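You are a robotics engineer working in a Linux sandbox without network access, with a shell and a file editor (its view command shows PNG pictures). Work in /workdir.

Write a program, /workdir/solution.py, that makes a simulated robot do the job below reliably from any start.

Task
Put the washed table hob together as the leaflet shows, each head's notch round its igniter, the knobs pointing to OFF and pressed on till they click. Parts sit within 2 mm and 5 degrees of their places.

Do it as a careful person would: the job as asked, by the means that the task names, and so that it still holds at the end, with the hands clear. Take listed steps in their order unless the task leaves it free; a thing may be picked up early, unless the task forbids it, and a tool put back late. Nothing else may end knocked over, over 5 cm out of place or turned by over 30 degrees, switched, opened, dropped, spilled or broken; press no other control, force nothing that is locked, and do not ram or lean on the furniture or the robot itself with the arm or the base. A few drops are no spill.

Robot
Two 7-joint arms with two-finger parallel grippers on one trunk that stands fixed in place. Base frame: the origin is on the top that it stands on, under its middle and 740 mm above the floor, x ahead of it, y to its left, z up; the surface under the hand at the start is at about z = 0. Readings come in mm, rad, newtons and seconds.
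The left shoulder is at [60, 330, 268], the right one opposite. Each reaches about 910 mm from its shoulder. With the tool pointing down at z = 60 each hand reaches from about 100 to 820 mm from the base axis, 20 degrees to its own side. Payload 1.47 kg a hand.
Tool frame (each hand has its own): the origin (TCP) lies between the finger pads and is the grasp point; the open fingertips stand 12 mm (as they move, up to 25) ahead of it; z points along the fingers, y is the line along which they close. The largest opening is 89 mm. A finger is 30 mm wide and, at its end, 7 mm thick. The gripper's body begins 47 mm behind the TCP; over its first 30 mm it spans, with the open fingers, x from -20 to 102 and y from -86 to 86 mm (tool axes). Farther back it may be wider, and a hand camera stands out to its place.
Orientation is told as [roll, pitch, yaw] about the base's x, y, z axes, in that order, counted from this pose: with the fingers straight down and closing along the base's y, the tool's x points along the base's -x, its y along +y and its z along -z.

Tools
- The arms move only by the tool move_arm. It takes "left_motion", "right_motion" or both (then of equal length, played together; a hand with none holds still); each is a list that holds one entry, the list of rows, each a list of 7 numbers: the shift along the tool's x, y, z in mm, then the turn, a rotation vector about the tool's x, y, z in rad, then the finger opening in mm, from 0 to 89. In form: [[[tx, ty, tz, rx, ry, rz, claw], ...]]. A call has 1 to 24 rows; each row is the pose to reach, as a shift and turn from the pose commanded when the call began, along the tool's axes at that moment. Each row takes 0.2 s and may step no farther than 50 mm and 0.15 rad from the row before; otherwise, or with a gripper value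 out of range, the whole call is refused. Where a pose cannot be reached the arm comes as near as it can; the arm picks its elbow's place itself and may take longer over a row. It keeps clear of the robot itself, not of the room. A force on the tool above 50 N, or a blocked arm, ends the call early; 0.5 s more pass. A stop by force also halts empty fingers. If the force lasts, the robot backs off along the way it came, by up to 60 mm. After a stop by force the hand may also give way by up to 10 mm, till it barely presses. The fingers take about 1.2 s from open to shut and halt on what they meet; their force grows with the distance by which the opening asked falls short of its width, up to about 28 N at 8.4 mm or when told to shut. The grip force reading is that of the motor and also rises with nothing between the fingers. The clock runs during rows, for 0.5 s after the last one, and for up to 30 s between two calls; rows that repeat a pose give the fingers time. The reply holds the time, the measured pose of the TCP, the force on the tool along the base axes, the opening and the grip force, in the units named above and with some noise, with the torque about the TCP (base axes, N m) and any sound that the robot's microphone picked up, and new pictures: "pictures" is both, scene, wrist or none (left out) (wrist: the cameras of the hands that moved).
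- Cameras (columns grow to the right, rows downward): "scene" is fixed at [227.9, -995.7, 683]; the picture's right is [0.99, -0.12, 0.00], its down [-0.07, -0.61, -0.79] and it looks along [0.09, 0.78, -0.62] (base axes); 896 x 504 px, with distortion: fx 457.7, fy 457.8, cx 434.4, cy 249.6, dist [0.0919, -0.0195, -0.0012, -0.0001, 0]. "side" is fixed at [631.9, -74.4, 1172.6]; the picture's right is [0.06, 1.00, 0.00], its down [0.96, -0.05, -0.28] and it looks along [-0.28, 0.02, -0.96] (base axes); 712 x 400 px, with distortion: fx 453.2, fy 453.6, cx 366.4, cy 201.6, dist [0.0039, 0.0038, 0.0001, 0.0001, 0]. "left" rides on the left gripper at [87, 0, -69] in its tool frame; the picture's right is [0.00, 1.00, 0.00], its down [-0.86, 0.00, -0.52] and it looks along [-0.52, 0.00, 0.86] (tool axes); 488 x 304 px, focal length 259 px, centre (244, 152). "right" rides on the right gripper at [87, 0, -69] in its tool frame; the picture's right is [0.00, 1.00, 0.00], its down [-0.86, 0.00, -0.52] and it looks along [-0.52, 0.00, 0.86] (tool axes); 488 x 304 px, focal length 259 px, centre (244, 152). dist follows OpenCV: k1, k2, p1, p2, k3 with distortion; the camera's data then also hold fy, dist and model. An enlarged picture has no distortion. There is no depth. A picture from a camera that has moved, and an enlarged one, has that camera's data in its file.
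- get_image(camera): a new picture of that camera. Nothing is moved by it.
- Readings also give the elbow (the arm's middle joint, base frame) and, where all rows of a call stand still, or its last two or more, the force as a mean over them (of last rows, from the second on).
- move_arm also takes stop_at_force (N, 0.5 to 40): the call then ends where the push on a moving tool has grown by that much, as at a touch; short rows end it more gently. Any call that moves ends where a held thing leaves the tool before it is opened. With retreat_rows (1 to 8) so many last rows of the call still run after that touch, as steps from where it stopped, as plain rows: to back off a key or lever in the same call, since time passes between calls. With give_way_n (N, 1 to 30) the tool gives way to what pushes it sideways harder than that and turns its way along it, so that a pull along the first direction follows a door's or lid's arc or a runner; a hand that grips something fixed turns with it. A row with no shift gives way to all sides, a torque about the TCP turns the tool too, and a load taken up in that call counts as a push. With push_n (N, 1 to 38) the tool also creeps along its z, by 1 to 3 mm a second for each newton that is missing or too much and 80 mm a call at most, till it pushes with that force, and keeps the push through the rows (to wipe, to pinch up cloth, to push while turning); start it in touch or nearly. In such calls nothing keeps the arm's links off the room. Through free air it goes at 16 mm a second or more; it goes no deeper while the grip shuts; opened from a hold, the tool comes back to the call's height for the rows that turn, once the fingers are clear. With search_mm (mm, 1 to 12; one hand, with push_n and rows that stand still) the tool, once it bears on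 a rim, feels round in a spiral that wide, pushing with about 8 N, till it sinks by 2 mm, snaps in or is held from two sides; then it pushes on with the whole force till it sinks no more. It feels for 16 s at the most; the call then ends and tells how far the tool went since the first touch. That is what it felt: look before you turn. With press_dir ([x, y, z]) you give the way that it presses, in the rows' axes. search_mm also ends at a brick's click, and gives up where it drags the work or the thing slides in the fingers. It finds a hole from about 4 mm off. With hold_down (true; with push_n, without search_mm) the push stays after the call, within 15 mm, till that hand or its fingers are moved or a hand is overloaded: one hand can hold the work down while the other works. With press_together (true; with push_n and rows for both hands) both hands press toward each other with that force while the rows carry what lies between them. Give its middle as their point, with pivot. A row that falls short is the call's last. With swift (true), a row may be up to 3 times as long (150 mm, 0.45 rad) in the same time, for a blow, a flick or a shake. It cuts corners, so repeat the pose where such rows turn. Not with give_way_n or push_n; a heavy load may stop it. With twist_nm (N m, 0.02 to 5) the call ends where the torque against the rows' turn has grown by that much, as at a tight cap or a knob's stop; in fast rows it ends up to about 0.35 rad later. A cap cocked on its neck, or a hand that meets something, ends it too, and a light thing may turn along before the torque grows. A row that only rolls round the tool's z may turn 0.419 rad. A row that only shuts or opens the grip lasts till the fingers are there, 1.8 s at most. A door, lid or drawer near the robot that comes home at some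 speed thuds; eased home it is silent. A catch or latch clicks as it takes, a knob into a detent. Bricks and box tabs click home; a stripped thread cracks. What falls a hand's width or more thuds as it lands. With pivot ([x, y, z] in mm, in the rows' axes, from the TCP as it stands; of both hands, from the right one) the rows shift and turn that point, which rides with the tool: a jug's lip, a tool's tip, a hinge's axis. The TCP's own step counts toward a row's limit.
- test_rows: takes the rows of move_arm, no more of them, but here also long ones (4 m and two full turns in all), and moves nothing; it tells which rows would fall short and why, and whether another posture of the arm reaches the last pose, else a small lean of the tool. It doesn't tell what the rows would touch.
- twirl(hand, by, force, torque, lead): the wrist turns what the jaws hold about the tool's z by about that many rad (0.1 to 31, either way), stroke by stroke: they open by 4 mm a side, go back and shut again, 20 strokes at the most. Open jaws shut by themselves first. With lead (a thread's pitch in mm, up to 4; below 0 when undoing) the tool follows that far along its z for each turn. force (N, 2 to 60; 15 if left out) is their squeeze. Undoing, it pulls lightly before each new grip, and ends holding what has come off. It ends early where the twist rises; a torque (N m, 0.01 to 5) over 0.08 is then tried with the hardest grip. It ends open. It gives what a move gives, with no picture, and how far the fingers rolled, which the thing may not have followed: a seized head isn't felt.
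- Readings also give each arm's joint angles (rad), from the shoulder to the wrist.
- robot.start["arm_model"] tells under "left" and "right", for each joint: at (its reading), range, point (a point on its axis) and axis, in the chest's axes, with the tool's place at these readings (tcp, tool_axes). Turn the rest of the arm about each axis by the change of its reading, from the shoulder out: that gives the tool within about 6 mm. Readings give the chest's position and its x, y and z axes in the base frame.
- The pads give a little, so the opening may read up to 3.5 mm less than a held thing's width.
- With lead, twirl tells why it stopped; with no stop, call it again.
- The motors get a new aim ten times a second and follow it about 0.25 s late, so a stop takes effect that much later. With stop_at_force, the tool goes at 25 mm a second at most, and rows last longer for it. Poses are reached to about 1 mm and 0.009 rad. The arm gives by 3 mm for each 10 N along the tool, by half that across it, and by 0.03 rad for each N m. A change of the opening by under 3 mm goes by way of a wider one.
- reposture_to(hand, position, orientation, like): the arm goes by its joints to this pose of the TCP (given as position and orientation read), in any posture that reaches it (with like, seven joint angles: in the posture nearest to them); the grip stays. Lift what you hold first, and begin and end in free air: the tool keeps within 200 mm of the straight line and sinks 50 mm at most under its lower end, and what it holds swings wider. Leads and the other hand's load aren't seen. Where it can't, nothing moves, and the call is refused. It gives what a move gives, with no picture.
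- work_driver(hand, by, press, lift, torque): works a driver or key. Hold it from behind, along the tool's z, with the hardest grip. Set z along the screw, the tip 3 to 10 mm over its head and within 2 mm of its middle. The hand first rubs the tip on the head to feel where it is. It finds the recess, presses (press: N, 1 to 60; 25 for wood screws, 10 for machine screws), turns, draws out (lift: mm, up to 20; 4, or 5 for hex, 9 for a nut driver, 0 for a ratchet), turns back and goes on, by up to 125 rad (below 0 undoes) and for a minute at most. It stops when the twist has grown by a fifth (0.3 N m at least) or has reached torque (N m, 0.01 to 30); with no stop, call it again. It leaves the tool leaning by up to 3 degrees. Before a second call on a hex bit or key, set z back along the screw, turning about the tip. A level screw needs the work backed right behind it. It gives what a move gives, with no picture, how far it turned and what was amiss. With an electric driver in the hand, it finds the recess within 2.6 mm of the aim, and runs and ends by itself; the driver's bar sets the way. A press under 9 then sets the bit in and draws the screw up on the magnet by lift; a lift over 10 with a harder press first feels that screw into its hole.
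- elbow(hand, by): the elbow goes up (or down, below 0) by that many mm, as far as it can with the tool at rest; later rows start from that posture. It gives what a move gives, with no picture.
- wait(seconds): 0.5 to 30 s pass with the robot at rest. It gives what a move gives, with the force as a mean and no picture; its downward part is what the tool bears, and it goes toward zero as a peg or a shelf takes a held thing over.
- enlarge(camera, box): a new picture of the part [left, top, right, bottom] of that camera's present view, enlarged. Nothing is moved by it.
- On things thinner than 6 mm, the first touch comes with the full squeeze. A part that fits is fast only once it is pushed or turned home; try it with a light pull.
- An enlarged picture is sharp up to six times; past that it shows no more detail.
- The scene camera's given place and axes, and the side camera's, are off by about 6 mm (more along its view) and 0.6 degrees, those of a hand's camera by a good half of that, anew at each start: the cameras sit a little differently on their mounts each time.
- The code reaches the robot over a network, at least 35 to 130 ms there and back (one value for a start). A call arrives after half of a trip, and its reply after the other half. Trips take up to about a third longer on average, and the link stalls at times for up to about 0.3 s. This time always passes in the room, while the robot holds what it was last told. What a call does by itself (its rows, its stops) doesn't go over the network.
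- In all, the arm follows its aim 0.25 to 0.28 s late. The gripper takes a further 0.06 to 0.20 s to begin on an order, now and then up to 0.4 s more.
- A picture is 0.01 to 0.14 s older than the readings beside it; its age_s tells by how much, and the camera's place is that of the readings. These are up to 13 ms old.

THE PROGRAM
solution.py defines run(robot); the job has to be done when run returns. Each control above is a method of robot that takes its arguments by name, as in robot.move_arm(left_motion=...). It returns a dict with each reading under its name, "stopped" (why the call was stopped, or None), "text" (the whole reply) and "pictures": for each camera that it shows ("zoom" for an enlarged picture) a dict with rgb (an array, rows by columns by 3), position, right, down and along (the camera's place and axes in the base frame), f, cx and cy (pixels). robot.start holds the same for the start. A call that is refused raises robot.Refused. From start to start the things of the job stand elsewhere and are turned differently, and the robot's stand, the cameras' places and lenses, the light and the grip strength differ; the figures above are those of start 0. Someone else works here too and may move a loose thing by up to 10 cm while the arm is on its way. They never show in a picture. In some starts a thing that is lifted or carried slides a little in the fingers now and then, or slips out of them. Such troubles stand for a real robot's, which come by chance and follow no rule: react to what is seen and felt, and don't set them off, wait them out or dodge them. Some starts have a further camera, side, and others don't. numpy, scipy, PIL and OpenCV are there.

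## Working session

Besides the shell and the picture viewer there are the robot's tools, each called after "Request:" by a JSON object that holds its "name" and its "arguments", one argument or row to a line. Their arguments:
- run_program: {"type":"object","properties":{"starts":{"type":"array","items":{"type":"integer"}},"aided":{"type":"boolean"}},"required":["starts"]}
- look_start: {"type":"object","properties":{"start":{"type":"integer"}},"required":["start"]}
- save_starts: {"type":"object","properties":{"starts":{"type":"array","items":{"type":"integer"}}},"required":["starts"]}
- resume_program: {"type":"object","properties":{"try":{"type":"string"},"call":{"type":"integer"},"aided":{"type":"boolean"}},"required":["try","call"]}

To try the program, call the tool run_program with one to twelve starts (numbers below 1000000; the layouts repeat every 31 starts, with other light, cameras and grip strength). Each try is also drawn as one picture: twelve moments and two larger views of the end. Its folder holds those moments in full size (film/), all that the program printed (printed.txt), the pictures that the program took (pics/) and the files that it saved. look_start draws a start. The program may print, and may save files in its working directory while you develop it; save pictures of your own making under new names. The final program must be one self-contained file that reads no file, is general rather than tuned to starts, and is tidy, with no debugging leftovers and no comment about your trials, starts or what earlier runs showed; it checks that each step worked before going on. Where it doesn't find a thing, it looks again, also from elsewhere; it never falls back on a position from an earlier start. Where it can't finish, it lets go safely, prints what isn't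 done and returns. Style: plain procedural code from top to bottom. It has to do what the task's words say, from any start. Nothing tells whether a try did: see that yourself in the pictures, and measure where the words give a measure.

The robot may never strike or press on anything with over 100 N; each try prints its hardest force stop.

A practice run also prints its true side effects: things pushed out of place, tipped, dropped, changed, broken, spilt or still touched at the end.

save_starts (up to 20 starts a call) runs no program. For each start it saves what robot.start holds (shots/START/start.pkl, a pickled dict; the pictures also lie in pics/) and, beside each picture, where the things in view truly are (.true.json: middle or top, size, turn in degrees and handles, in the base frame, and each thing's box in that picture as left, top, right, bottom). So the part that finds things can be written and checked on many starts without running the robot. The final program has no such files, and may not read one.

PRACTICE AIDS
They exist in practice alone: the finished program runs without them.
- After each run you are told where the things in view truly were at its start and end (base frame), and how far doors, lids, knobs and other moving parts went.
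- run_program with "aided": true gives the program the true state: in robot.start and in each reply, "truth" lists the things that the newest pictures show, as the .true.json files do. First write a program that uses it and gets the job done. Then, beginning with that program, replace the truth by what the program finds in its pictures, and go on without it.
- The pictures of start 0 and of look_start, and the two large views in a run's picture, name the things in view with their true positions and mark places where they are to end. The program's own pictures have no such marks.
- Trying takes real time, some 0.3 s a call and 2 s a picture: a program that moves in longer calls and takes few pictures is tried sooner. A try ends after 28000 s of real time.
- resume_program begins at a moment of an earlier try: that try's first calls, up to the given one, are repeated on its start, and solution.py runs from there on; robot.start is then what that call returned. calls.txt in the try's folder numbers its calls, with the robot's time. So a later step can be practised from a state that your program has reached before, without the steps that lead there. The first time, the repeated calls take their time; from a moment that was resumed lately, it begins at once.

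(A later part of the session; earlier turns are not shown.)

View /workdir/view/a.png

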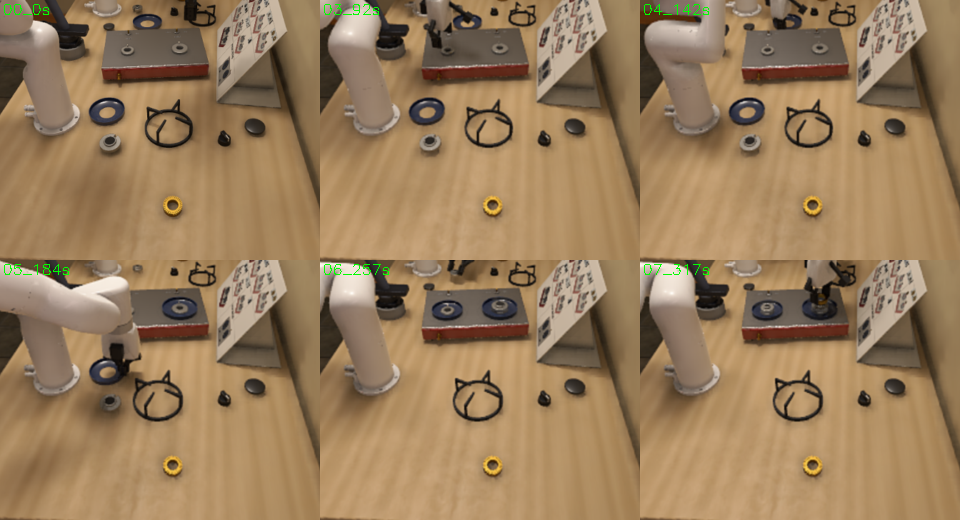

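```bash
cd /workdir; cat dev/lg.sh; dev/lg.sh 023_start91 Sdish | cut -c1-210; dev/lg.sh 023_start88 Sdish | cut -c1-210;  dev/lg.sh 023_start68 Lhead | cut -c1-210; dev/lg.sh 023_start91 Shead | cut -c1-260; grep -A40 '== knob' runs/023_start83/log.txt | tail -32 | cut -c1-260
```

```text
#!/bin/bash
# lg.sh run_start part
awk -v a="$2" '/^ *[0-9.]+ == /{p=($3==a)} p' /workdir/runs/$1/log.txt | sed "${3:-s/ j \[[^]]*\]//}; s/ vs guess//" | cut -c1-${4:-150}
 147.0 == Sdish (186.5,-367.8,0.0 y-0.0 t0.0)
 157.3  plan right seat cost4.1 w4 (231.1,-344.5,30.6 y120.0 t10.0) roll135-> (352.1,-143.0,92.6 y-165.0 t10.0) roll164
 162.5   standing s038.pkl q0.84 (186.3,-367.9,0.0 y0.1 t0.0) [-0.2 -0.1 0.0 |-0.0 0.0 0.1]
 167.6    ! right (231.7,-347.5,44.5 y120.2 t10.1) w 22.6 F [0.4 0.1 0.5] None {'right hand out of reach, approached as far as the arm can': "row 3 (r
 168.4    ! right (231.9,-347.6,44.7 y120.2 t10.0) w 22.6 F [ 0.   0.8 -0.8] None {'right hand out of reach, approached as far as the arm can': "row 1
 172.1   pick False w 23.2
 172.1  plan right seat cost3.8 w4 (201.3,-415.9,30.6 y-165.0 t10.0) roll217-> (400.0,-226.0,92.6 y-135.0 t10.0) roll205
 175.8   standing s039.pkl q0.88 (187.0,-367.9,-0.0 y0.6 t0.0) [0.7 0.0 -0.0 |-0.0 -0.0 0.6]
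 183.7   pick True w 4.9
 187.8   held s040.pkl q0.82 w 4.9 slide(tool) [-1.4 -0.1 0.2 |0.6 0.0 -0.1]
 192.9   lowered short -0.5 xy err [0.3 0. ] F [-0.6 -0.5 -0.7] w 4.9
 196.4   seated s041.pkl q0.78 (363.2,-190.9,62.0 y31.0 t0.0) [0.7 0.9 -0.0 |-0.0 -0.0 1.0]
 154.2 == Sdish (165.8,-206.8,0.0 y0.0 t0.0)
 163.0  plan right seat cost2.6 w4 (165.8,-156.6,28.7 y-180.0 t0.0) roll121-> (337.9,1.4,90.7 y-150.0 t0.0) roll160
 172.0   standing s038.pkl q0.87 (165.4,-207.1,0.0 y-2.6 t0.0) [-0.4 -0.3 0.0 |-0.0 -0.0 -2.6]
 176.8    ! right (165.2,-155.9,46.8 y179.9 t0.0) w 22.9 F [-0.7 -0.3 -0.1] None {'right hand out of reach, approached as far as the arm can': "row 2 
 177.6    ! right (165.3,-155.7,46.9 y179.9 t0.1) w 22.9 F [ 1.2  0.5 -0.2] None {'right hand out of reach, approached as far as the arm can': "row 1 
 177.6    touch at [-0.1 -1.2 -18.2 |0.1 0.0 0.1] F [ 1.2  0.5 -0.2]
 178.8   pick False w 22.9
 178.8  plan right seat cost2.3 w4 (213.9,-194.2,28.7 y-75.0 t0.0) roll244-> (406.4,-67.1,90.7 y-120.0 t0.0) roll203
 183.7   standing s039.pkl q0.92 (165.6,-206.8,0.0 y-1.0 t0.0) [0.3 0.3 0.0 |-0.0 0.0 -1.0]
 191.8   pick True w 4.8
 194.9   held s040.pkl q0.85 w 4.8 slide(tool) [0.3 0.6 0.0 |-0.3 -0.1 0.0]
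 199.9   lowered short 0.0 xy err [0.5 0.7] F [ 0.   0.  -0.1] w 4.8
 203.4   seated s041.pkl q0.80 (362.9,-41.6,62.0 y-45.0 t0.0) [-0.3 0.3 0.0 |-0.0 0.0 -0.0]
 195.7 == Lhead (453.3,-161.8,-0.0 y-77.0 t0.0)
 195.7  plan left seat cost2.1 w56 (452.2,-160.6,33.2 y133.0 t10.0) roll185-> (364.6,335.8,96.2 y29.9 t10.0) roll25
 200.6   standing s041.pkl q0.86 (455.2,-162.4,-0.0 y-77.8 t0.0) [1.0 1.7 -0.0 |0.0 0.0 -0.8]
 201.9    ! left (444.5,-150.8,100.6 y132.9 t9.9) w 74.0 F [-0.4  0.   0.6] None {'left hand out of reach, approached as far as the arm can': 'row 1 (
 201.9    touch at [-2.2 0.1 -68.8 |0.0 -0.1 -0.8] F [-0.4  0.   0.6]
 203.0   pick False w 74.0
 203.0    unreachable left (455.7,-160.8,33.2 y72.2 t10.0) left hand would fall short: row 10, 11 (row 10: joint 1 at its end (1 is at the shoulder); 
 216.4  plan left seat cost2.3 w56 (455.7,-160.8,33.2 y72.2 t10.0) roll120-> (364.6,334.2,96.2 y-30.1 t10.0) roll333
 231.5   standing s042.pkl q0.83 (454.7,-162.8,0.0 y-76.8 t0.0) [0.3 -0.5 0.0 |0.0 0.0 1.0]
 240.4   pick True w 55.8
 249.0   held s043.pkl q0.77 w 55.8 slide(tool) [-0.5 1.5 -0.1 |0.2 -0.2 1.0]
 254.2   lowered short -0.1 xy err [ 0.1 -0.3] F [-0.2 -1.1  0. ] w 55.8
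 257.9   seated s044.pkl q0.79 (363.2,334.9,63.0 y179.6 t0.0) [-0.0 0.1 0.0 |0.0 0.0 -0.4]
 228.6 == Shead (605.2,271.0,-0.0 y-109.9 t0.0)
 238.2  plan left seat cost2.1 w45 (605.2,271.0,32.9 y100.1 t0.0) roll106-> (363.0,-192.0,95.9 y30.0 t0.0) roll90
 246.7   standing s045.pkl q0.77 (604.5,269.6,0.0 y-108.3 t0.0) [1.6 -0.2 0.0 |0.0 -0.0 1.7]
 255.6   pick True w 44.2
 255.6    no route left (604.5,269.6,46.9 y101.7 t0.0) (363.0,-192.0,122.9 y30.0 t0.0) left hand would fall short: row 18, 19, 20, 21, 22, 23, 24 (row
 261.7   lowered short 0.0 xy err [ 0.8 -1.1] F [-0.7 -0.7  0.5] w 44.2
 265.2   standing s046.pkl q0.77 (603.5,269.3,0.0 y-107.2 t0.0) [-0.2 -1.9 0.0 |0.0 -0.0 1.0]
 265.2    unreachable left (604.0,271.1,34.8 y72.8 t10.0) left hand would fall short: row 13, 14, 15, 16 (row 13: joint 1 at its end (1 is at the shou
 274.3  plan left seat cost4.7 w45 (604.0,271.1,34.8 y72.8 t10.0) roll75-> (365.0,-192.0,97.8 y-0.0 t10.0) roll56
 282.8   standing s047.pkl q0.79 (603.5,269.5,0.0 y-106.4 t0.0) [-0.2 -0.0 0.0 |0.0 -0.0 0.9]
 291.3   pick True w 44.8
 291.3    no route left (602.3,270.6,49.6 y73.6 t10.0) (365.0,-192.0,124.8 y-0.0 t10.0) left hand would fall short: row 18, 19, 20, 21, 22, 23, 24 (ro
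 297.5   lowered short 0.2 xy err [-0.7 -0.7] F [-0.2 -0.1 -0.1] w 44.8
 301.2   standing s048.pkl q0.78 (602.9,269.0,0.0 y-106.2 t0.0) [-0.2 0.1 0.0 |0.0 -0.0 0.2]
 310.0  plan right seat cost5.6 w45 (601.5,264.2,36.3 y73.8 t27.0) roll30-> (358.0,-192.0,99.3 y-0.0 t27.0) roll323
 326.2   standing s049.pkl q0.71 (603.1,269.0,0.0 y-107.2 t0.0) [-0.0 0.1 0.0 |0.0 0.0 -0.9]
 335.1   pick True w 44.6
 344.6   held s050.pkl q0.85 w 44.6 slide(tool) [-0.0 0.3 0.0 |-0.2 -0.5 -0.6]
 349.7   lowered short 0.2 xy err [0.3 0.4] F [ 0.5 -0.2 -0.4] w 44.6
 353.2   seated s051.pkl q0.86 (363.6,-191.5,63.0 y-179.5 t0.0) [-0.6 -0.6 0.0 |0.0 0.0 0.5]
 590.4   held s076.pkl q0.64 w 34.8 slide(tool) [-0.6 0.8 2.0 |0.6 3.2 2.4]
 595.8    ! left (246.9,157.0,91.7 y122.8 t3.4) w 34.8 F [ 0.1  0.6 -0.8] None {'heard': 'snap'}
 595.8   lowered short -1.9 xy err [-0.4  0.9] F [ 0.1  0.6 -0.8] w 34.8 j [-1.9, 0.5, 2.6, 2.9, -0.4, 0.8, 0.0]
 599.5   seated s077.pkl q0.72 (246.0,158.1,65.0 y1.9 t0.0) vs guess [0.0 -0.0 -0.0 |0.0 -0.0 2.0]
 599.5 == knob (689.0,-110.0,0.0 y-13.0 t0.0)
 612.7   reposture left True [-2.8, 1.4, 2.5, 2.1, -0.9, 2.2, 1.1] [-1.5, -0.6, -0.0, 2.2, -0.0, 1.5, 0.0]
 612.7    unreachable right (689.1,-112.1,28.5 y-88.0 t10.0) right hand would fall short: row 20 (row 20: the arm would meet the other arm; short by 6.0 mm and 0.0 rad; another posture of the arm reaches the last pose)
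 612.7  plan left j [-1.5, -0.6, -0.0, 2.2, -0.0, 1.5, 0.0] seat cost6.6 w35 (688.8,-104.5,29.9 y-88.0 t27.0) roll299-> (244.6,340.4,94.9 y-75.0 t27.0) roll247
 628.0    no route left (687.8,-71.8,113.4 y-86.6 t24.3) (687.5,-68.2,101.1 y-88.0 t27.0) every row is in reach
 633.7    no route left (532.3,307.9,161.4 y-89.3 t20.1) (60.0,640.0,360.0 y-90.0 t0.0) every row is in reach
 638.5   reposture left True [-1.1, 0.2, 1.1, 2.1, 0.2, 0.9, 1.4] [-1.5, -0.6, -0.0, 2.2, -0.0, 1.5, 0.0]
 638.5    unreachable right (689.1,-112.1,28.5 y-88.0 t10.0) right hand would fall short: row 20 (row 20: the arm would meet the other arm; short by 6.0 mm and 0.0 rad; another posture of the arm reaches the last pose)
 638.5  plan right j [-0.9, -0.6, -0.5, 2.2, -0.3, 1.6, 0.3] relay cost3.1 w35 (689.0,-110.0,26.6 y-103.0 t0.0) roll238-> (550.0,-35.0,26.6 y-90.0 t0.0) roll239
 652.6   standing s078.pkl q0.67 (690.8,-102.6,-0.0 y-56.8 t0.0) vs guess [0.2 7.6 -0.0 |0.0 0.0 -43.8]
 665.0  plan left j [-1.5, -0.6, -0.0, 2.2, -0.0, 1.5, 0.0] seat cost5.9 w35 (684.1,-104.9,29.6 y18.2 t36.0) roll63-> (244.1,328.3,94.6 y75.0 t36.0) roll120
 680.1   standing s079.pkl q0.57 (691.2,-102.3,-0.0 y-57.8 t0.0) vs guess [-0.1 0.5 -0.0 |-0.0 -0.0 -0.9]
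 689.2   pick True w 34.2 j [0.4, 1.2, 0.7, 1.0, -1.4, 1.1, -1.5]
 697.7   held s080.pkl q0.53 w 31.2 slide(tool) [-17.2 -6.5 12.1 |-6.7 14.7 -5.6]
 699.8   lowered short 31.6 xy err [ 9.3 12.5] F [-1.1 -1.   4.3] w 31.2 j [1.0, -0.7, -0.1, 3.1, -0.7, 1.3, -0.6]
 709.7    ! left (236.4,313.6,102.0 y68.0 t44.0) w 31.2 F [-0.38  0.23  6.61] stopped in row 8 (left hand): it sank and bears again, or is held from two sides; the commanded pose is now th {}
 709.7   press 9 {'search_mm': 3} moved [ -1.7  -6.  -15.4] F [-0.38  0.23  6.61]
 711.9   press 22 {} moved [ 0.7 -0.7 -4. ] F [-2.9   3.73 18.2 ]
 716.9   seated s081.pkl q0.59 (246.0,335.1,65.0 y-22.1 t0.0) vs guess [0.0 -0.0 -0.0 |-0.0 -0.0 -22.1]
 716.9  plan left j [1.0, -0.9, 0.0, 3.0, -0.6, 1.5, -0.8] seat cost0.7 w12 (246.0,335.1,105.1 y157.9 t0.0) roll156-> (246.0,335.1,105.1 y180.0 t0.0) roll178
 722.7   seated s082.pkl q0.70 (245.8,335.4,65.0 y-22.4 t0.0) vs guess [-0.4 0.2 -0.0 |0.0 -0.0 -0.3]
 731.8   pick True w 12.1 j [0.3, -1.1, -0.4, 3.1, -0.4, 1.2, -0.1]
 733.3   held s083.pkl q0.82 w 12.1 slide(tool) [-0.5 -0.9 2.9 |-0.1 3.0 -0.2]
 737.4   lowered short 7.1 xy err [-0.7 -0.4] F [-0.5  0.  -0.1] w 12.1 j [0.3, -1.0, -0.3, 3.1, -0.3, 1.1, 0.2]
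 739.7    ! left (247.4,335.0,105.4 y179.7 t2.2) w 12.1 F [-3.3   0.7   3.67] stopped in row 8 (left hand): it sank and bears again, or is held from two sides; the commanded pose is now th {'heard': 'snap'}
 739.7   press 9 {'search_mm': 3} moved [-1.   0.3 -9. ] F [-3.3   0.7   3.67]
 743.4   seated s084.pkl q0.73 (245.6,335.0,65.0 y-0.1 t0.0) vs guess [-0.4 -0.1 -0.0 |-0.0 -0.0 -0.1]
 748.9 END repost press:Shead repost SLIP:Sring search:Sring Sring:2picks search:knob knob:2picks repost noroute:knob noroute:knob repost relay:knob press:knob press:knob press:knob knob:2picks
```

```bash
cd /workdir; wc -l src/*.py; cat src/a_geometry.py src/b_shapes.py src/c_vision.py
```

```text
  115 src/a_geometry.py
  144 src/b_shapes.py
  195 src/c_vision.py
  115 src/d_finding.py
  113 src/e_arms.py
  246 src/f_room.py
  111 src/g_survey.py
  244 src/g_tumbled.py
  207 src/h_plan.py
  294 src/i_steps.py
 1784 total
"""Assembles a two-burner table hob from its loose parts.

The hand cameras find the hob, the leaflet stand and the parts by fitting edge
models to pictures.  Each part is then picked up, measured in the fingers, set
down by touch and checked in its place.  Lengths are in mm, angles in rad, and
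poses are 4 x 4 matrices in the base frame unless another frame is named.
"""
from types import SimpleNamespace as Record

import cv2
import numpy as np
from scipy.ndimage import map_coordinates
from scipy.optimize import least_squares
from scipy.spatial.transform import Rotation

TURN = 2 * np.pi
DEG = np.pi / 180
UP = np.array([0.0, 0.0, 1.0])
DOWN = np.diag([-1.0, 1.0, -1.0])

# The hob's own frame: origin on the table under the middle of the top plate,
# y from the knobs toward the burners, which is also where OFF is printed.
PLATE_Z = 62.0
SEATS = {"large": (-85.0, 30.0), "small": (92.0, 30.0)}
SPINDLES = {"large": (-85.0, -87.0), "small": (92.0, -87.0)}

# The leaflet's steps in order: height and heading of each part on the hob.
STEPS = {
    "dish": (62.0, 0.0),
    "head": (63.0, -90 * DEG),
    "ring": (82.0, 0.0),
    "cap": (88.0, 0.0),
    "support": (62.0, 0.0),
    "knob": (65.0, 90 * DEG),
}


# ---------------------------------------------------------------- geometry

def pose(position=(0, 0, 0), yaw=0.0):
    result = np.eye(4)
    result[:2, :2] = [[np.cos(yaw), -np.sin(yaw)], [np.sin(yaw), np.cos(yaw)]]
    result[:3, 3] = position
    return result


def frame(position, axes):
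    result = np.eye(4)
    result[:3, :3] = axes
    result[:3, 3] = position
    return result


def twist(values):
    """The pose given by a shift and a rotation vector."""
    return frame(values[:3], Rotation.from_rotvec(values[3:6]).as_matrix())


def untwist(where):
    return np.r_[where[:3, 3], Rotation.from_matrix(where[:3, :3]).as_rotvec()]


def between(a, b):
    """Pose b as seen from pose a."""
    return np.linalg.inv(a) @ b


def tool_pose(position, yaw=0.0, lean=0.0):
    """Fingers down, leaning about the line along which they close."""
    return frame(position, Rotation.from_euler("yz", [lean, yaw]).as_matrix() @ DOWN)


def raised(where, height):
    return pose((0, 0, height)) @ where


def shifted(where, shifts):
    """A stack of poses: this one moved by each of the shifts."""
    poses = np.repeat(where[None], len(shifts), axis=0)
    poses[:, :3, 3] += shifts
    return poses


def placed(where, points):
    """Points carried by one pose or by a stack of poses."""
    return points @ np.swapaxes(where[..., :3, :3], -1, -2) + where[..., None, :3, 3]


def heading(where):
    return np.arctan2(-where[..., 0, 1], where[..., 1, 1])


def tilt(where):
    return np.arccos(np.clip(where[2, 2], -1, 1))


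def wrapped(angle, period=TURN):
    return (angle + period / 2) % period - period / 2


def apart(a, b):
    """Distance between two poses, seen from above."""
    return np.hypot(*(a[:2, 3] - b[:2, 3]))


def lattice(*axes):
    return np.stack(np.meshgrid(*axes, indexing="ij"), -1).reshape(-1, len(axes))


def span(half, step):
    """Evenly spaced values from -half to half, zero among them."""
    count = int(round(half / step))
    return np.arange(-count, count + 1) * step


# ------------------------------------------------------------------ shapes
# An edge is a row of points with their directions (n x 6).  A shape has top
# edges, which show from anywhere above, low edges, which its own tubes and
# blocks may hide, and marks, the edges that tell how it is turned.

def hoop(radius, z, centre=(0, 0), count=48, gap=0.0):
    angle = gap + (np.arange(count) + 0.5) / count * (TURN - 2 * gap)
    cos, sin, zero = np.cos(angle), np.sin(angle), np.zeros(count)
    return np.c_[centre[0] + radius * cos, centre[1] + radius * sin, zero + z, -sin, cos, zero]


def rods(corners, count=8):
    """Straight edges from each corner to the next."""
    corners = np.array(corners, float)
    share = (np.arange(count)[:, None] + 0.5) / count
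    return np.vstack([np.c_[a + (b - a) * share, np.tile((b - a) / np.linalg.norm(b - a), (count, 1))]
                      for a, b in zip(corners, corners[1:])])


def moved_edges(where, edges):
    return np.c_[placed(where, edges[:, :3]), edges[:, 3:] @ where[:3, :3].T]


def tube(inner, outer, bottom, top, centre=(0, 0)):
    return (*centre, inner, outer, bottom, top)


def shape(kind, size, radius, height, core, circles, low, tubes, marks=(), blocks=(), period=0.0, gap=0.0):
    """core and circles: (radius, z) of a circle within the material and of the round top edges.

    period is the turn after which the shape looks the same, 0 if it always does."""
    marks = np.vstack(marks) if len(marks) else np.zeros((0, 6))
    top = np.vstack([hoop(r, z, gap=gap if r == radius else 0.0) for r, z in circles])
    return Record(kind=kind, size=size, radius=radius, height=height, core=core, circles=circles, top=top, marks=marks,
                  edges=np.vstack([top, marks, *low]), tubes=tubes, blocks=blocks, period=period)


def dish_shape(size):
    radius, hole = (61.0, 29.1) if size == "large" else (52.0, 23.5)
    return shape("dish", size, radius, 15.0, (radius - 16, 1.0), [(radius, 14.9), (hole, 2.3)],
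                 [hoop(radius - 2, 14.9), hoop(radius, 0)],
                 [tube(radius - 2, radius, 0, 14.9), tube(hole, radius, 0, 2.3)])


def head_shape(size):
    """The notch lies on the x axis."""
    radius, boss, bore, root = (27.5, 16.45, 13.2, 19.2) if size == "large" else (22.0, 10.95, 7.7, 13.7)
    lip, gap = np.sqrt(radius ** 2 - 3.5 ** 2), np.arcsin(3.5 / radius)
    notch = rods([(lip, -3.5, 19), (root, -3.5, 19), (root, 3.5, 19), (lip, 3.5, 19)])
    jambs = [rods([(lip, side, 19), (lip, side, 8.5)]) for side in (-3.5, 3.5)]
    return shape("head", size, radius, 24.0, (radius - 5, 13.7), [(radius, 19.0), (bore, 24.0)],
                 [hoop(radius, 8.5, gap=gap), hoop(boss, 19), hoop(boss - 1.35, 24), hoop(10.6, 1), *jambs],
                 [tube(-1, radius - 0.3, 8.5, 19), tube(-1, boss - 0.3, 18, 23.3), tube(-1, 10.5, 0.5, 9)],
                 [notch], period=TURN, gap=gap)


def ring_shape(size):
    radius, hole = (27.0, 17.1) if size == "large" else (21.45, 11.65)
    return shape("ring", size, radius, 12.0, (radius - 5, 6.0), [(radius, 12.0), (hole + 1, 12.0)],
                 [hoop(radius, 0), hoop(hole, 1), hoop(hole + 1, 0)], [tube(hole, radius, 1, 11), tube(hole + 1, radius, 0, 12)])


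def cap_shape(size):
    radius = 27.85 if size == "large" else 22.35
    return shape("cap", size, radius, 15.0, (radius - 6, 9.6), [(radius, 13.2)],
                 [hoop(radius, 6), hoop(radius - 11.4, 6), hoop(radius - 12.7, 0)],
                 [tube(-1, radius, 6, 13.2), tube(-1, 0.6 * radius, 6, 15), tube(-1, radius - 12.7, 0, 7)])


def support_shape(size):
    """The four arms lie on the diagonals."""
    radius, inner = (68.0, 62.2) if size == "large" else (59.0, 53.3)
    leg = inner + 1
    crest = rods([(radius, -2.8, 55.5), (20, -2.8, 55.5)]), rods([(radius, 2.8, 55.5), (20, 2.8, 55.5)])
    flank = [rods(corners, 5) for side in (-2.8, 2.8) for corners in (
        [(20, side, 48), (leg, side, 48), (leg, side, 8.5)], [(radius, side, 8.5), (radius, side, 55.5)])]
    arms = [pose(yaw=(k + 0.5) * TURN / 4) for k in range(4)]
    blocks = [(arm, start, (radius, 2.8, 55.5)) for arm in arms for start in ((20, -2.8, 48), (leg, -2.8, 0))]
    low = [hoop(radius, 0), hoop(inner, 0)] + [moved_edges(arm, edge) for arm in arms for edge in flank]
    return shape("support", size, radius, 55.5, (radius - 3, 4.2), [(radius, 8.5), (inner, 8.5)], low,
                 [tube(inner, radius, 0, 8.5)], [moved_edges(arm, edge) for arm in arms for edge in crest], blocks, TURN / 4)


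def knob_shape():
    """The white pointer lies on the x axis."""
    pointer = [rods([(2, side, 28), (15.9, side, 28)], 14) for side in (-1.35, 1.35)]
    pointer.append(rods([(2, -1, 28), (2, 1, 28)], 3))
    fin = [rods([(-14, side, z), (14, side, z)]) for side in (-5.7, 5.7) for z in (14.4, 27.4)]
    fin += [rods([(end, -3.5, 27.4), (end, 3.5, 27.4)], 4) for end in (-16.1, 16.1)]
    return shape("knob", "", 18.0, 28.0, (13.0, 6.0), [(16.9, 9.0)],
                 [hoop(18, 0), hoop(16.4, 12.3), hoop(15, 14.4), *fin],
                 [tube(-1, 17.2, 0, 9.5), tube(-1, 16.4, 0, 12.3), tube(-1, 15, 0, 14.4)], pointer,
                 [(pose(), (-16.1, -5.4, 0), (16.1, 5.4, 27.4))], TURN)


def seat_shape(size):
    """The raised seat of a burner, standing on the hob's plate."""
    radius = 28.0 if size == "large" else 22.5
    igniter = hoop(1.5, 17.9, (0, 4.42 - radius), 10)
    return shape("seat", size, radius, 18.0, (radius - 7, 5.0), [(radius - 2, 10.0), (12.5, 10.0)],
                 [hoop(radius, 7.85), hoop(radius, 0), igniter], [tube(11, radius, 0, 7.85), tube(12.5, radius - 2, 0, 10)])


def hob_shape():
    corners = [(x, y, PLATE_Z) for x, y in ((-172, -111.75), (172, -111.75), (172, 111.75), (-172, 111.75))]
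    top, low, tubes = [rods(corners + corners[:1], 30)], [], []
    for size in SEATS:
        seat, where = seat_shape(size), pose((*SEATS[size], PLATE_Z))
        top += [moved_edges(where, seat.top), hoop(10.85, 64.5, SPINDLES[size], 30)]
        low += [moved_edges(where, seat.edges[len(seat.top):]), hoop(2.3, 77, SPINDLES[size], 12)]
        tubes += [tube(*t[2:4], t[4] + PLATE_Z, t[5] + PLATE_Z, SEATS[size]) for t in seat.tubes]
        tubes += [tube(-1, 2.9, 64, 76.5, SPINDLES[size]), tube(-1, 1.5, 70, 79.5, where[:2, 3] + (0, 4.42 - seat.radius))]
    return Record(top=np.vstack(top), edges=np.vstack(top + low), tubes=tubes, blocks=())


def leaflet_shape():
    """The printed face of the leaflet stand, which leans back along its x axis."""
    corners = [(-96, -210, 2), (-96, 210, 2), (96, 210, 265), (96, -210, 265)]
    edges = rods(corners + corners[:1], 24)
    return Record(top=edges, edges=edges, tubes=(), blocks=())


def middle_of(form, where):
    return (where @ pose((0, 0, form.height / 2)))[:3, 3]


def core_of(form, where):
    """The middle of the part's widest circle of material."""
    return (where @ pose((0, 0, form.core[1])))[:3, 3]


def tip_reach(opening):
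    """How far the fingertips stand ahead of the tool's origin."""
    return np.sqrt(54.67 ** 2 - (opening / 2 - 9.5) ** 2) - 30


def finger_points(opening):
    """Corner points of one finger and its knuckle, in the tool frame."""
    tip, face = tip_reach(opening), opening / 2
    levels = ((0, 12.5, 6.5), (3, 15, 6.5), (9, 15, 11), (22, 16, 13), (36, 17, 16), (46, 19, 30), (60, 19, 34))
    return np.array([(x, y, tip - back) for back, half, thick in levels
                     for x in (-half, 0, half) for y in (face, face + thick)])


# ------------------------------------------------------------------ vision

def make_view(shot):
    """A shot made ready for use: its camera placed, the colour cast removed, the fingers masked."""
    picture, arm = shot.picture, shot.arm
    view = Record(arm=arm, camera=shot.tool @ arm.mount, colour=(picture["rgb"] * arm.tint).astype(np.float32),
                  focal=picture["f"], middle=np.array([picture["cx"], picture["cy"]]) - 0.5, fields={})
    view.smooth = cv2.GaussianBlur(view.colour, (0, 0), 0.7)
    view.free = np.ones(view.colour.shape[:2], np.uint8)
    for side in (-1, 1):
        levels = project(view, placed(shot.tool, finger_points(shot.width) * (1, side, 1))).reshape(-1, 6, 2)
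        for pair in zip(levels, levels[1:]):
            cv2.fillConvexPoly(view.free, cv2.convexHull(np.vstack(pair).astype(np.int32)), 0)
    rim = 7 if arm.calibrated else 37
    view.free = cv2.erode(view.free, np.ones((rim, rim), np.uint8))
    view.free[:3] = view.free[-3:] = view.free[:, :3] = view.free[:, -3:] = 0
    return view


def wood_tint(views):
    """Channel gains that give the table top, which fills most of the work area, its usual colour."""
    spots = lattice(np.arange(0, 560, 10), span(400, 10), [0])
    rgb = np.vstack([free_pixels(view, spots) for view in views]) + 1
    wood = rgb[(rgb[:, 0] > 1.3 * rgb[:, 2]) & (rgb[:, 1] > np.percentile(rgb[:, 1], 20))]
    return np.array([1.24, 1.0, 0.69]) / np.median(wood / wood[:, 1:2], axis=0) if len(wood) > 50 else np.ones(3)


def project(view, points):
    local = (points - view.camera[:3, 3]) @ view.camera[:3, :3]
    return local[..., :2] / np.maximum(local[..., 2:], 5.0) * view.focal + view.middle


def pick_pixels(image, pixels):
    columns = np.clip(np.rint(pixels[..., 0]), 0, image.shape[1] - 1).astype(int)
    rows = np.clip(np.rint(pixels[..., 1]), 0, image.shape[0] - 1).astype(int)
    return image[rows, columns]


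def free_pixels(view, points):
    """The colours at those of the points that the picture shows."""
    pixels = project(view, points)
    return pick_pixels(view.smooth, pixels)[pick_pixels(view.free, pixels) > 0]


def pixels_per_mm(view, where):
    return view.focal / max((where[:3, 3] - view.camera[:3, 3]) @ view.camera[:3, 2], 30.0)


def edge_field(colour, blur):
    """Edge directions as complex numbers of doubled angle, near 1 in size at any clear edge."""
    level = cv2.GaussianBlur(np.log(colour + 20), (0, 0), blur)
    slope = cv2.Sobel(level, -1, 1, 0, scale=1 / 8) + 1j * cv2.Sobel(level, -1, 0, 1, scale=1 / 8)
    return ((slope ** 2).sum(2) / ((abs(slope) ** 2).sum(2) + (0.035 / blur) ** 2)).astype(np.complex64)


def edge_match(views, edges, poses, grain):
    """For each pose, how well the edges lie on edges of the pictures (up to 1), at a grain in mm."""
    total, count = np.zeros(len(poses)), np.zeros(len(poses))
    for view in views:
        blur = round(max(0.7, 0.5 * grain * pixels_per_mm(view, poses[len(poses) // 2])), 1)
        if blur not in view.fields:
            view.fields[blur] = edge_field(view.colour, blur)
        for start in range(0, len(poses), 2000):
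            some = slice(start, start + 2000)
            pixels = project(view, placed(poses[some], edges[:, :3]))
            along = (project(view, placed(poses[some], edges[:, :3] + edges[:, 3:])) - pixels) @ (1, 1j)
            seen = pick_pixels(view.free, pixels)
            match = -(pick_pixels(view.fields[blur], pixels) * np.conj(along) ** 2).real / (abs(along) ** 2 + 1e-9)
            total[some] += (match * seen).sum(1)
            count[some] += seen.sum(1)
    return total / np.maximum(count, 0.6 * len(edges))


def edges_in_sight(form, where, view):
    """The edge points that the shape's own body does not hide from the camera."""
    points = form.edges[:, :3]
    rays = between(where, view.camera)[:3, 3] - points
    steps = points[:, None] + (rays / np.linalg.norm(rays, axis=1)[:, None])[:, None] * np.r_[0.6, 1:70][None, :, None]
    hidden = np.zeros(steps.shape[:2], bool)
    for x, y, inner, outer, bottom, top in form.tubes:
        radius, z = np.hypot(steps[..., 0] - x, steps[..., 1] - y), steps[..., 2]
        hidden |= (radius > inner + 0.1) & (radius < outer - 0.1) & (z > bottom + 0.1) & (z < top - 0.1)
    for inside, low, high in form.blocks:
        local = placed(np.linalg.inv(inside), steps)
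        hidden |= ((local > np.add(low, 0.1)) & (local < np.add(high, -0.1))).all(2)
    return form.edges[~hidden.any(1)]


def rims_in_sight(form, where, view):
    """The visible parts of the shape's round edges, which stay the same however it is turned."""
    edges = edges_in_sight(form, where, view)
    return edges[(abs((edges[:, :2] * edges[:, 3:5]).sum(1)) < 1e-6) & (edges[:, 5] == 0)]


def trace_edges(view, form, where, reach):
    """Looks across each visible edge point for a step in colour, at most reach mm away."""
    edges = edges_in_sight(form, where, view)
    pixels = project(view, placed(where, edges[:, :3]))
    seen = pick_pixels(view.free, pixels) > 0
    edges, pixels = edges[seen], pixels[seen]
    if not len(edges):
        return None
    along = project(view, placed(where, edges[:, :3] + 0.1 * edges[:, 3:])) - pixels
    along /= np.linalg.norm(along, axis=1)[:, None] + 1e-9
    across = along[:, ::-1] * (-1, 1)
    scale = pixels_per_mm(view, where @ pose(edges[:, :3].mean(0)))
    width = max(reach * scale, 1.5)
    offsets = span(width + 1, 0.25)
    lines = (pixels[:, None] + across[:, None] * offsets[:, None]).astype(np.float32)
    profile = sum(cv2.remap(view.smooth, lines + np.float32(k * along[:, None]), None, cv2.INTER_CUBIC)
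                  for k in (-1, 0, 1)) / 3
    level = np.log(np.maximum(profile, 0) + 20)
    step, offsets = np.linalg.norm(level[:, 4:] - level[:, :-4], axis=2), offsets[2:-2]
    peak = np.zeros(step.shape, bool)
    peak[:, 1:-1] = (step[:, 1:-1] >= step[:, 2:]) & (step[:, 1:-1] > step[:, :-2]) & (step[:, 1:-1] > 0.035)
    merit = np.sqrt(step) * peak * np.exp(-0.85 * (offsets / width) ** 2)
    found = merit.max(1) > 0
    slope = np.linalg.norm(profile[:, 4:] - profile[:, :-4], axis=2)
    steepest = (slope * (abs(offsets - offsets[merit.argmax(1), None]) <= 1.0)).argmax(1)
    targets = pixels + across * offsets[steepest, None]
    return Record(points=edges[found, :3], targets=targets[found], across=across[found], scale=scale, total=len(edges))


def align(form, views, pose_for, spread, reaches):
    """Finds the values, each within about its spread of 0, for which pose_for(values, view) fits all views.

    Gives the values and the share of the visible edge points that then lie on an edge."""
    spread = np.array(spread, float)
    scaled = np.zeros(len(spread))
    for reach in reaches:
        traces = [(view, trace_edges(view, form, pose_for(scaled * spread, view), reach)) for view in views]
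        traces = [(view, trace) for view, trace in traces if trace]
        if not traces:
            return scaled * spread, 0.0

        def misses(values):
            return np.concatenate([
                ((project(view, placed(pose_for(values * spread, view), t.points)) - t.targets) * t.across).sum(1)
                / np.hypot(1, 0.15 * t.scale) for view, t in traces])

        softness = max(0.5, reach / 2)

        def costs(values):
            miss = misses(values)
            return np.r_[np.sign(miss) * softness * np.sqrt(np.log1p((miss / softness) ** 2)), values]

        scaled = least_squares(costs, scaled, max_nfev=8).x
    return scaled * spread, (abs(misses(scaled)) < 0.8).sum() / max(sum(t.total for _, t in traces), 45)


def fit(form, views, guess, spread, reaches=(2.0, 1.2, 0.7, 0.5)):
    """The pose near guess that fits best, and its quality; spread bounds each shift and turn."""
    values, quality = align(form, views, lambda values, _: guess @ twist(values), spread, reaches)
    return guess @ twist(values), quality


def colours(view, where, points):
    """Brightness and blueness (below 0 for warm colours) of the picture at a shape's points."""
    rgb = free_pixels(view, placed(where, points[:, :3]))
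    if len(rgb) < 0.3 * len(points):
        return np.full(1, np.nan), np.full(1, np.nan)
    return rgb.mean(1), (rgb[:, 2] - rgb[:, 0]) / (rgb[:, 2] + rgb[:, 0] + 10)


def round_things(view, forms, floor):
    """Places on the level floor where the picture shows the circles of each shape: (match, shape, pose)."""
    grain, eye = 2.0, view.camera[:3, 3]
    reach = 1.2 * (eye[2] - floor) + 100
    corner = np.maximum(eye[:2] - reach, (-150, -950))
    columns, rows = ((np.minimum(eye[:2] + reach, (880, 950)) - corner) / grain).astype(int)
    ground = corner + lattice(np.arange(rows), np.arange(columns))[:, ::-1] * grain
    sharp = cv2.GaussianBlur(view.colour, (0, 0), max(0.1, 0.3 * grain * view.focal / (eye[2] - floor)))
    planes, found = {}, []
    for form in forms:
        total, count = 0, 0
        for radius, z in form.circles:
            if z not in planes:
                pixels = project(view, np.c_[ground, np.full(len(ground), floor + z)])
                pixels = pixels.reshape(rows, columns, 2).astype(np.float32)
                free = cv2.remap(view.free, pixels, None, cv2.INTER_NEAREST).astype(np.float32)
                planes[z] = edge_field(cv2.remap(sharp, pixels, None, cv2.INTER_LINEAR), 0.7) * free, free
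            field, free = planes[z]
            spot = span(radius + 2 * grain, grain)
            spot = spot[None] + 1j * spot[:, None]
            band = np.maximum(0, 1 - abs(abs(spot) - radius) / grain)
            kernel = band / band.sum() * spot ** 2 / (abs(spot) ** 2 + 1e-9)
            total += cv2.filter2D(field.real.copy(), -1, kernel.real) + cv2.filter2D(field.imag.copy(), -1, kernel.imag)
            count += cv2.filter2D(free, -1, band / band.sum())
        match = total / np.maximum(count, 0.8 * len(form.circles))
        peaks = np.flatnonzero((match > 0.4) & (match == cv2.dilate(match, np.ones((15, 15), np.uint8))))
        for index in peaks[np.argsort(-match.flat[peaks])][:8]:
            found.append((float(match.flat[index]), form, pose((*ground[index], floor))))
    return found
```

```bash
cd /workdir; cat src/d_finding.py src/e_arms.py
```

```text
# ----------------------------------------------------------------- finding

def looks_right(view, form, where):
    """Whether the colours at that pose are those of the shape's kind."""
    radius = form.radius
    body, core = {
        "dish": ((radius - 14, 3), (radius - 24, 3)),
        "head": ((radius - 5, 19), (4, 24)),
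        "ring": ((radius - 4.5, 12), (radius - 6, 12)),
        "cap": ((0.7 * radius, 14), (7, 15)),
        "support": ((radius - 3, 8.5), (radius + 10, 0)),
        "knob": ((12, 14), (radius + 16, 0)),
        "seat": ((radius - 7, 10), (5, 5)),
    }[form.kind]
    light, blue = colours(view, where, hoop(*body))
    ratio = np.median(light) / np.median(colours(view, where, hoop(*core))[0])
    if form.kind == "dish":
        return np.percentile(blue, 75) > -0.04
    if form.kind == "ring":
        return np.median(blue) < -0.39
    if form.kind in ("head", "seat"):
        return ratio > 1.8 and np.median(blue) > -0.3
    if form.kind == "cap":
        around = np.percentile(colours(view, where, hoop(radius + 14, 0))[0], 70) if where[2, 3] < 30 else 150
        return 0.45 < ratio < 1.6 and np.median(light) < 0.8 * around and np.median(blue) > -0.3
    return ratio < 0.75 and np.median(blue) < 0.03


def on_wood(view, form, where):
    blue = colours(view, where, hoop(form.radius + 14, 0))[1]
    return np.mean((blue < -0.15) & (blue > -0.42)) > 0.45


def turned_to_fit(form, views, where, grain, limit=np.pi):
    """The pose turned about its axis, by limit at most, so that the shape's marks fit the pictures."""
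    if not form.period:
        return where
    poses = np.array([where @ pose(yaw=angle) for angle in span(min(limit, form.period / 2), 2 * DEG)])
    merit = edge_match(views, form.marks, poses, grain)
    if form.kind == "knob":
        for view in views:
            pixels = project(view, placed(poses, rods([(4, 0, 28), (14, 0, 28)])[:, :3]))
            light = np.percentile(pick_pixels(view.smooth, pixels).mean(-1), 25, axis=1)
            merit += light / (light.max() + 1)
    return poses[merit.argmax()]


def behind_leaflet(view, leaflet, where):
    """Whether the line of sight to that pose passes through the leaflet's face."""
    if leaflet is None:
        return False
    eye, goal = placed(np.linalg.inv(leaflet), np.array([view.camera[:3, 3], where[:3, 3]]))
    before, after = (1.37 * (point[0] + 96) - point[2] for point in (eye, goal))
    hit = eye + (goal - eye) * before / (before - after)
    return before * after < 0 and abs(hit[1]) < 215 and hit[2] < 275


def sightings(view, forms, leaflet=None, floor=0.0):
    """The parts that the picture shows standing upright on the table, or on the hob's plate."""
    found = []
    for match, form, where in round_things(view, forms, floor):
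        if match < 0.5 or not looks_right(view, form, where) or behind_leaflet(view, leaflet, where):
            continue
        if floor or on_wood(view, form, where):
            where = turned_to_fit(form, [view], where, 1.5)
            where, quality = fit(form, [view], where, (2, 2, 0.01, 1e-4, 1e-4, 0.05), (2.5, 2))
            found.append(Record(form=form, where=where, merit=(match + quality) / 2))
    return found


def pooled(seen):
    """Merges the sightings of several pictures to one for each place, the surest first."""
    for one in seen:
        others = [o.merit for o in seen if o.form is one.form and apart(o.where, one.where) < 18]
        one.weight = one.merit + 0.04 * min(len(others) - 1, 2)
    kept = []
    for one in sorted(seen, key=lambda one: -one.weight):
        if all(apart(one.where, other.where) > 0.8 * max(one.form.radius, other.form.radius) + 8 for other in kept):
            kept.append(one)
    return kept


def find_hob(views):
    """Swings the hob's outline round each seat that the pictures show; None if it fits nowhere."""
    form, seats, best = hob_shape(), [seat_shape(size) for size in SEATS], (0.4, None)
    for view in views:
        for match, seat, where in round_things(view, seats, PLATE_Z):
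            if match > 0.6 and looks_right(view, seat, where):
                back = np.linalg.inv(pose((*SEATS[seat.size], PLATE_Z)))
                poses = np.array([where @ pose(yaw=angle) @ back for angle in np.arange(0, TURN, 1.5 * DEG)])
                merit = edge_match([view], form.top, poses, 4.0)
                best = max(best, (merit.max(), poses[merit.argmax()]), key=lambda pair: pair[0])
    return best[1]


def find_leaflet(views):
    """The pose at which the leaflet's border lies on edges and its face on paper; None if there is none."""
    form = leaflet_shape()
    poses = np.array([pose((x, y, 0), yaw) for x, y, yaw in
                      lattice(640 + span(156, 12), span(480, 12), span(18, 3) * DEG)])
    margin = rods([(-88, -198, 13), (-88, 198, 13), (88, 198, 254), (88, -198, 254), (-88, -198, 13)])[:, :3]
    paper, count = np.zeros(len(poses)), np.zeros(len(poses))
    for view in views:
        red, _, blue = cv2.split(cv2.GaussianBlur(view.colour, (0, 0), 2))
        pale = ((blue - red) / (blue + red + 10) > -0.17) & (red > 70)
        pixels = project(view, placed(poses, margin))
        paper += pick_pixels(pale * view.free, pixels).sum(1)
        count += pick_pixels(view.free, pixels).sum(1)
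    poses = poses[paper > 0.7 * np.maximum(count, 16)]
    if not len(poses):
        return None
    merit = edge_match(views, form.top, poses, 12.0)
    return poses[merit.argmax()] if merit.max() > 0.3 else None


# -------------------------------------------------------------------- arms

def make_arm(robot, name):
    picture = robot.start["pictures"][name]
    side = 1 if name == "left" else -1
    arm = Record(robot=robot, name=name, side=side, shoulder=np.array([60.0, 330.0 * side, 268.0]), opening=89.0,
                 tint=np.ones(3), calibrated=False, parked=False, load=None, clicks=0, lens=picture["f"])
    take_readings(arm, robot.start)
    axes = Rotation.from_matrix(np.c_[picture["right"], picture["down"], picture["along"]]).as_matrix()
    arm.mount = between(arm.tool, frame(picture["position"], axes))
    arm.aim = arm.tool
    return arm


def take_readings(arm, reply):
    axes = Rotation.from_euler("xyz", reply[arm.name + "_orientation"]).as_matrix() @ DOWN
    arm.tool = frame(reply[arm.name + "_position"], axes)
    arm.width = reply[arm.name + "_width"]
    arm.force = np.array(reply.get(arm.name + "_mean force", reply[arm.name + "_wrist_force"]))
    arm.joints = reply[arm.name + "_joint angles"]
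    arm.stopped = reply.get("stopped")
    arm.clicks += "snap" in str(reply.get("heard", ""))


def rows_to(arm, poses):
    """Rows for the poses, their turns counted on past half a turn."""
    rows, turn = [], np.zeros(3)
    for where in poses:
        shift, short_way = np.split(untwist(between(arm.aim, where)), 2)
        long_way = short_way * (1 - TURN / max(np.linalg.norm(short_way), 1e-6))
        turn = min(short_way, long_way, key=lambda way: np.linalg.norm(way - turn))
        rows.append([*map(float, shift), *map(float, turn), arm.opening])
    return rows


def move(arm, poses, opening=None, **options):
    """Takes the tool through the poses; True if it came to the last one without a stop.

    Rows count from the pose last commanded, which is kept as arm.aim and put right by the readings."""
    arm.parked = False
    if opening is not None:
        arm.opening = float(min(opening, 89.0))
    for start in range(0, len(poses), 22):
        some = poses[start:start + 22]
        take_readings(arm, arm.robot.move_arm(**{arm.name + "_motion": [rows_to(arm, some)]}, **options))
        arm.aim = some[-1]
        error = untwist(between(arm.aim, arm.tool))
        shift, turn = np.linalg.norm(error[:3]), np.linalg.norm(error[3:])
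        if turn > 0.014 or "measured" in (arm.stopped or ""):
            arm.aim = arm.tool
        elif arm.stopped or shift > 2.0:
            arm.aim = frame(arm.tool[:3, 3], arm.aim[:3, :3])
        if arm.stopped or shift > 15.0 or turn > 0.05:
            return False
    return True


def thinned(poses, count):
    """At most so many of the poses, the last among them."""
    return poses[::-int(np.ceil(len(poses) / count))][::-1]


def in_reach(arm, poses):
    """Asks the robot whether the arm can pass through the poses from where it is now."""
    try:
        reply = arm.robot.test_rows(**{arm.name + "_motion": [rows_to(arm, thinned(poses, 24))]})
    except arm.robot.Refused:
        return False
    return "every row is in reach" in reply["text"]


def straight(start, goal, step=46.0):
    """Poses on the straight way to goal, near enough to each other to serve as rows."""
    shift, turn = goal[:3, 3] - start[:3, 3], untwist(between(start, goal))[3:]
    count = int(np.ceil(max(np.linalg.norm(shift) / step, np.linalg.norm(turn) / 0.14, 1)))
    return [frame(start[:3, 3] + shift * k / count, start[:3, :3] @ Rotation.from_rotvec(turn * k / count).as_matrix())
            for k in range(1, count + 1)]


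def go(arm, goal, opening=None, step=46.0, **options):
    return move(arm, straight(arm.aim, goal, step) + [goal], opening, **options)


def descend(arm, goal, stages, up=UP, held=np.eye(4)):
    """Goes down to goal in stages (height left, step), each taking out the error that the one before left.

    The error is taken at the held pose.  False after a touch."""
    for height, step in stages:
        arm.aim = pose((arm.tool @ held - arm.aim @ held)[:3, 3]) @ arm.aim
        if not move(arm, straight(arm.aim, pose(height * up) @ goal, step), stop_at_force=6):
            return False
    return True


def set_fingers(arm, opening):
    move(arm, [arm.aim], opening)


def shoot(arm):
    picture = arm.robot.get_image(camera=arm.name)["pictures"][arm.name]
    return Record(arm=arm, picture=picture, tool=arm.tool, width=arm.width)


def shoot_close(arm, point, half):
    """An enlarged picture that reaches about half mm to each side of a point."""
    x, y, depth = between(arm.tool @ arm.mount, pose(point))[:3, 3]
    size = np.clip(arm.lens * half / max(depth, 30.0), 26, 152) * np.array([1.6, 1.0])
    middle = np.clip(arm.lens * np.array([x, y]) / max(depth, 30.0) + (244, 152), size, (488, 304) - size)
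    box = [int(round(value)) for value in (*(middle - size), *(middle + size))]
    picture = arm.robot.enlarge(camera=arm.name, box=box)["pictures"]["zoom"]
    return Record(arm=arm, picture=picture, tool=arm.tool, width=arm.width)
```

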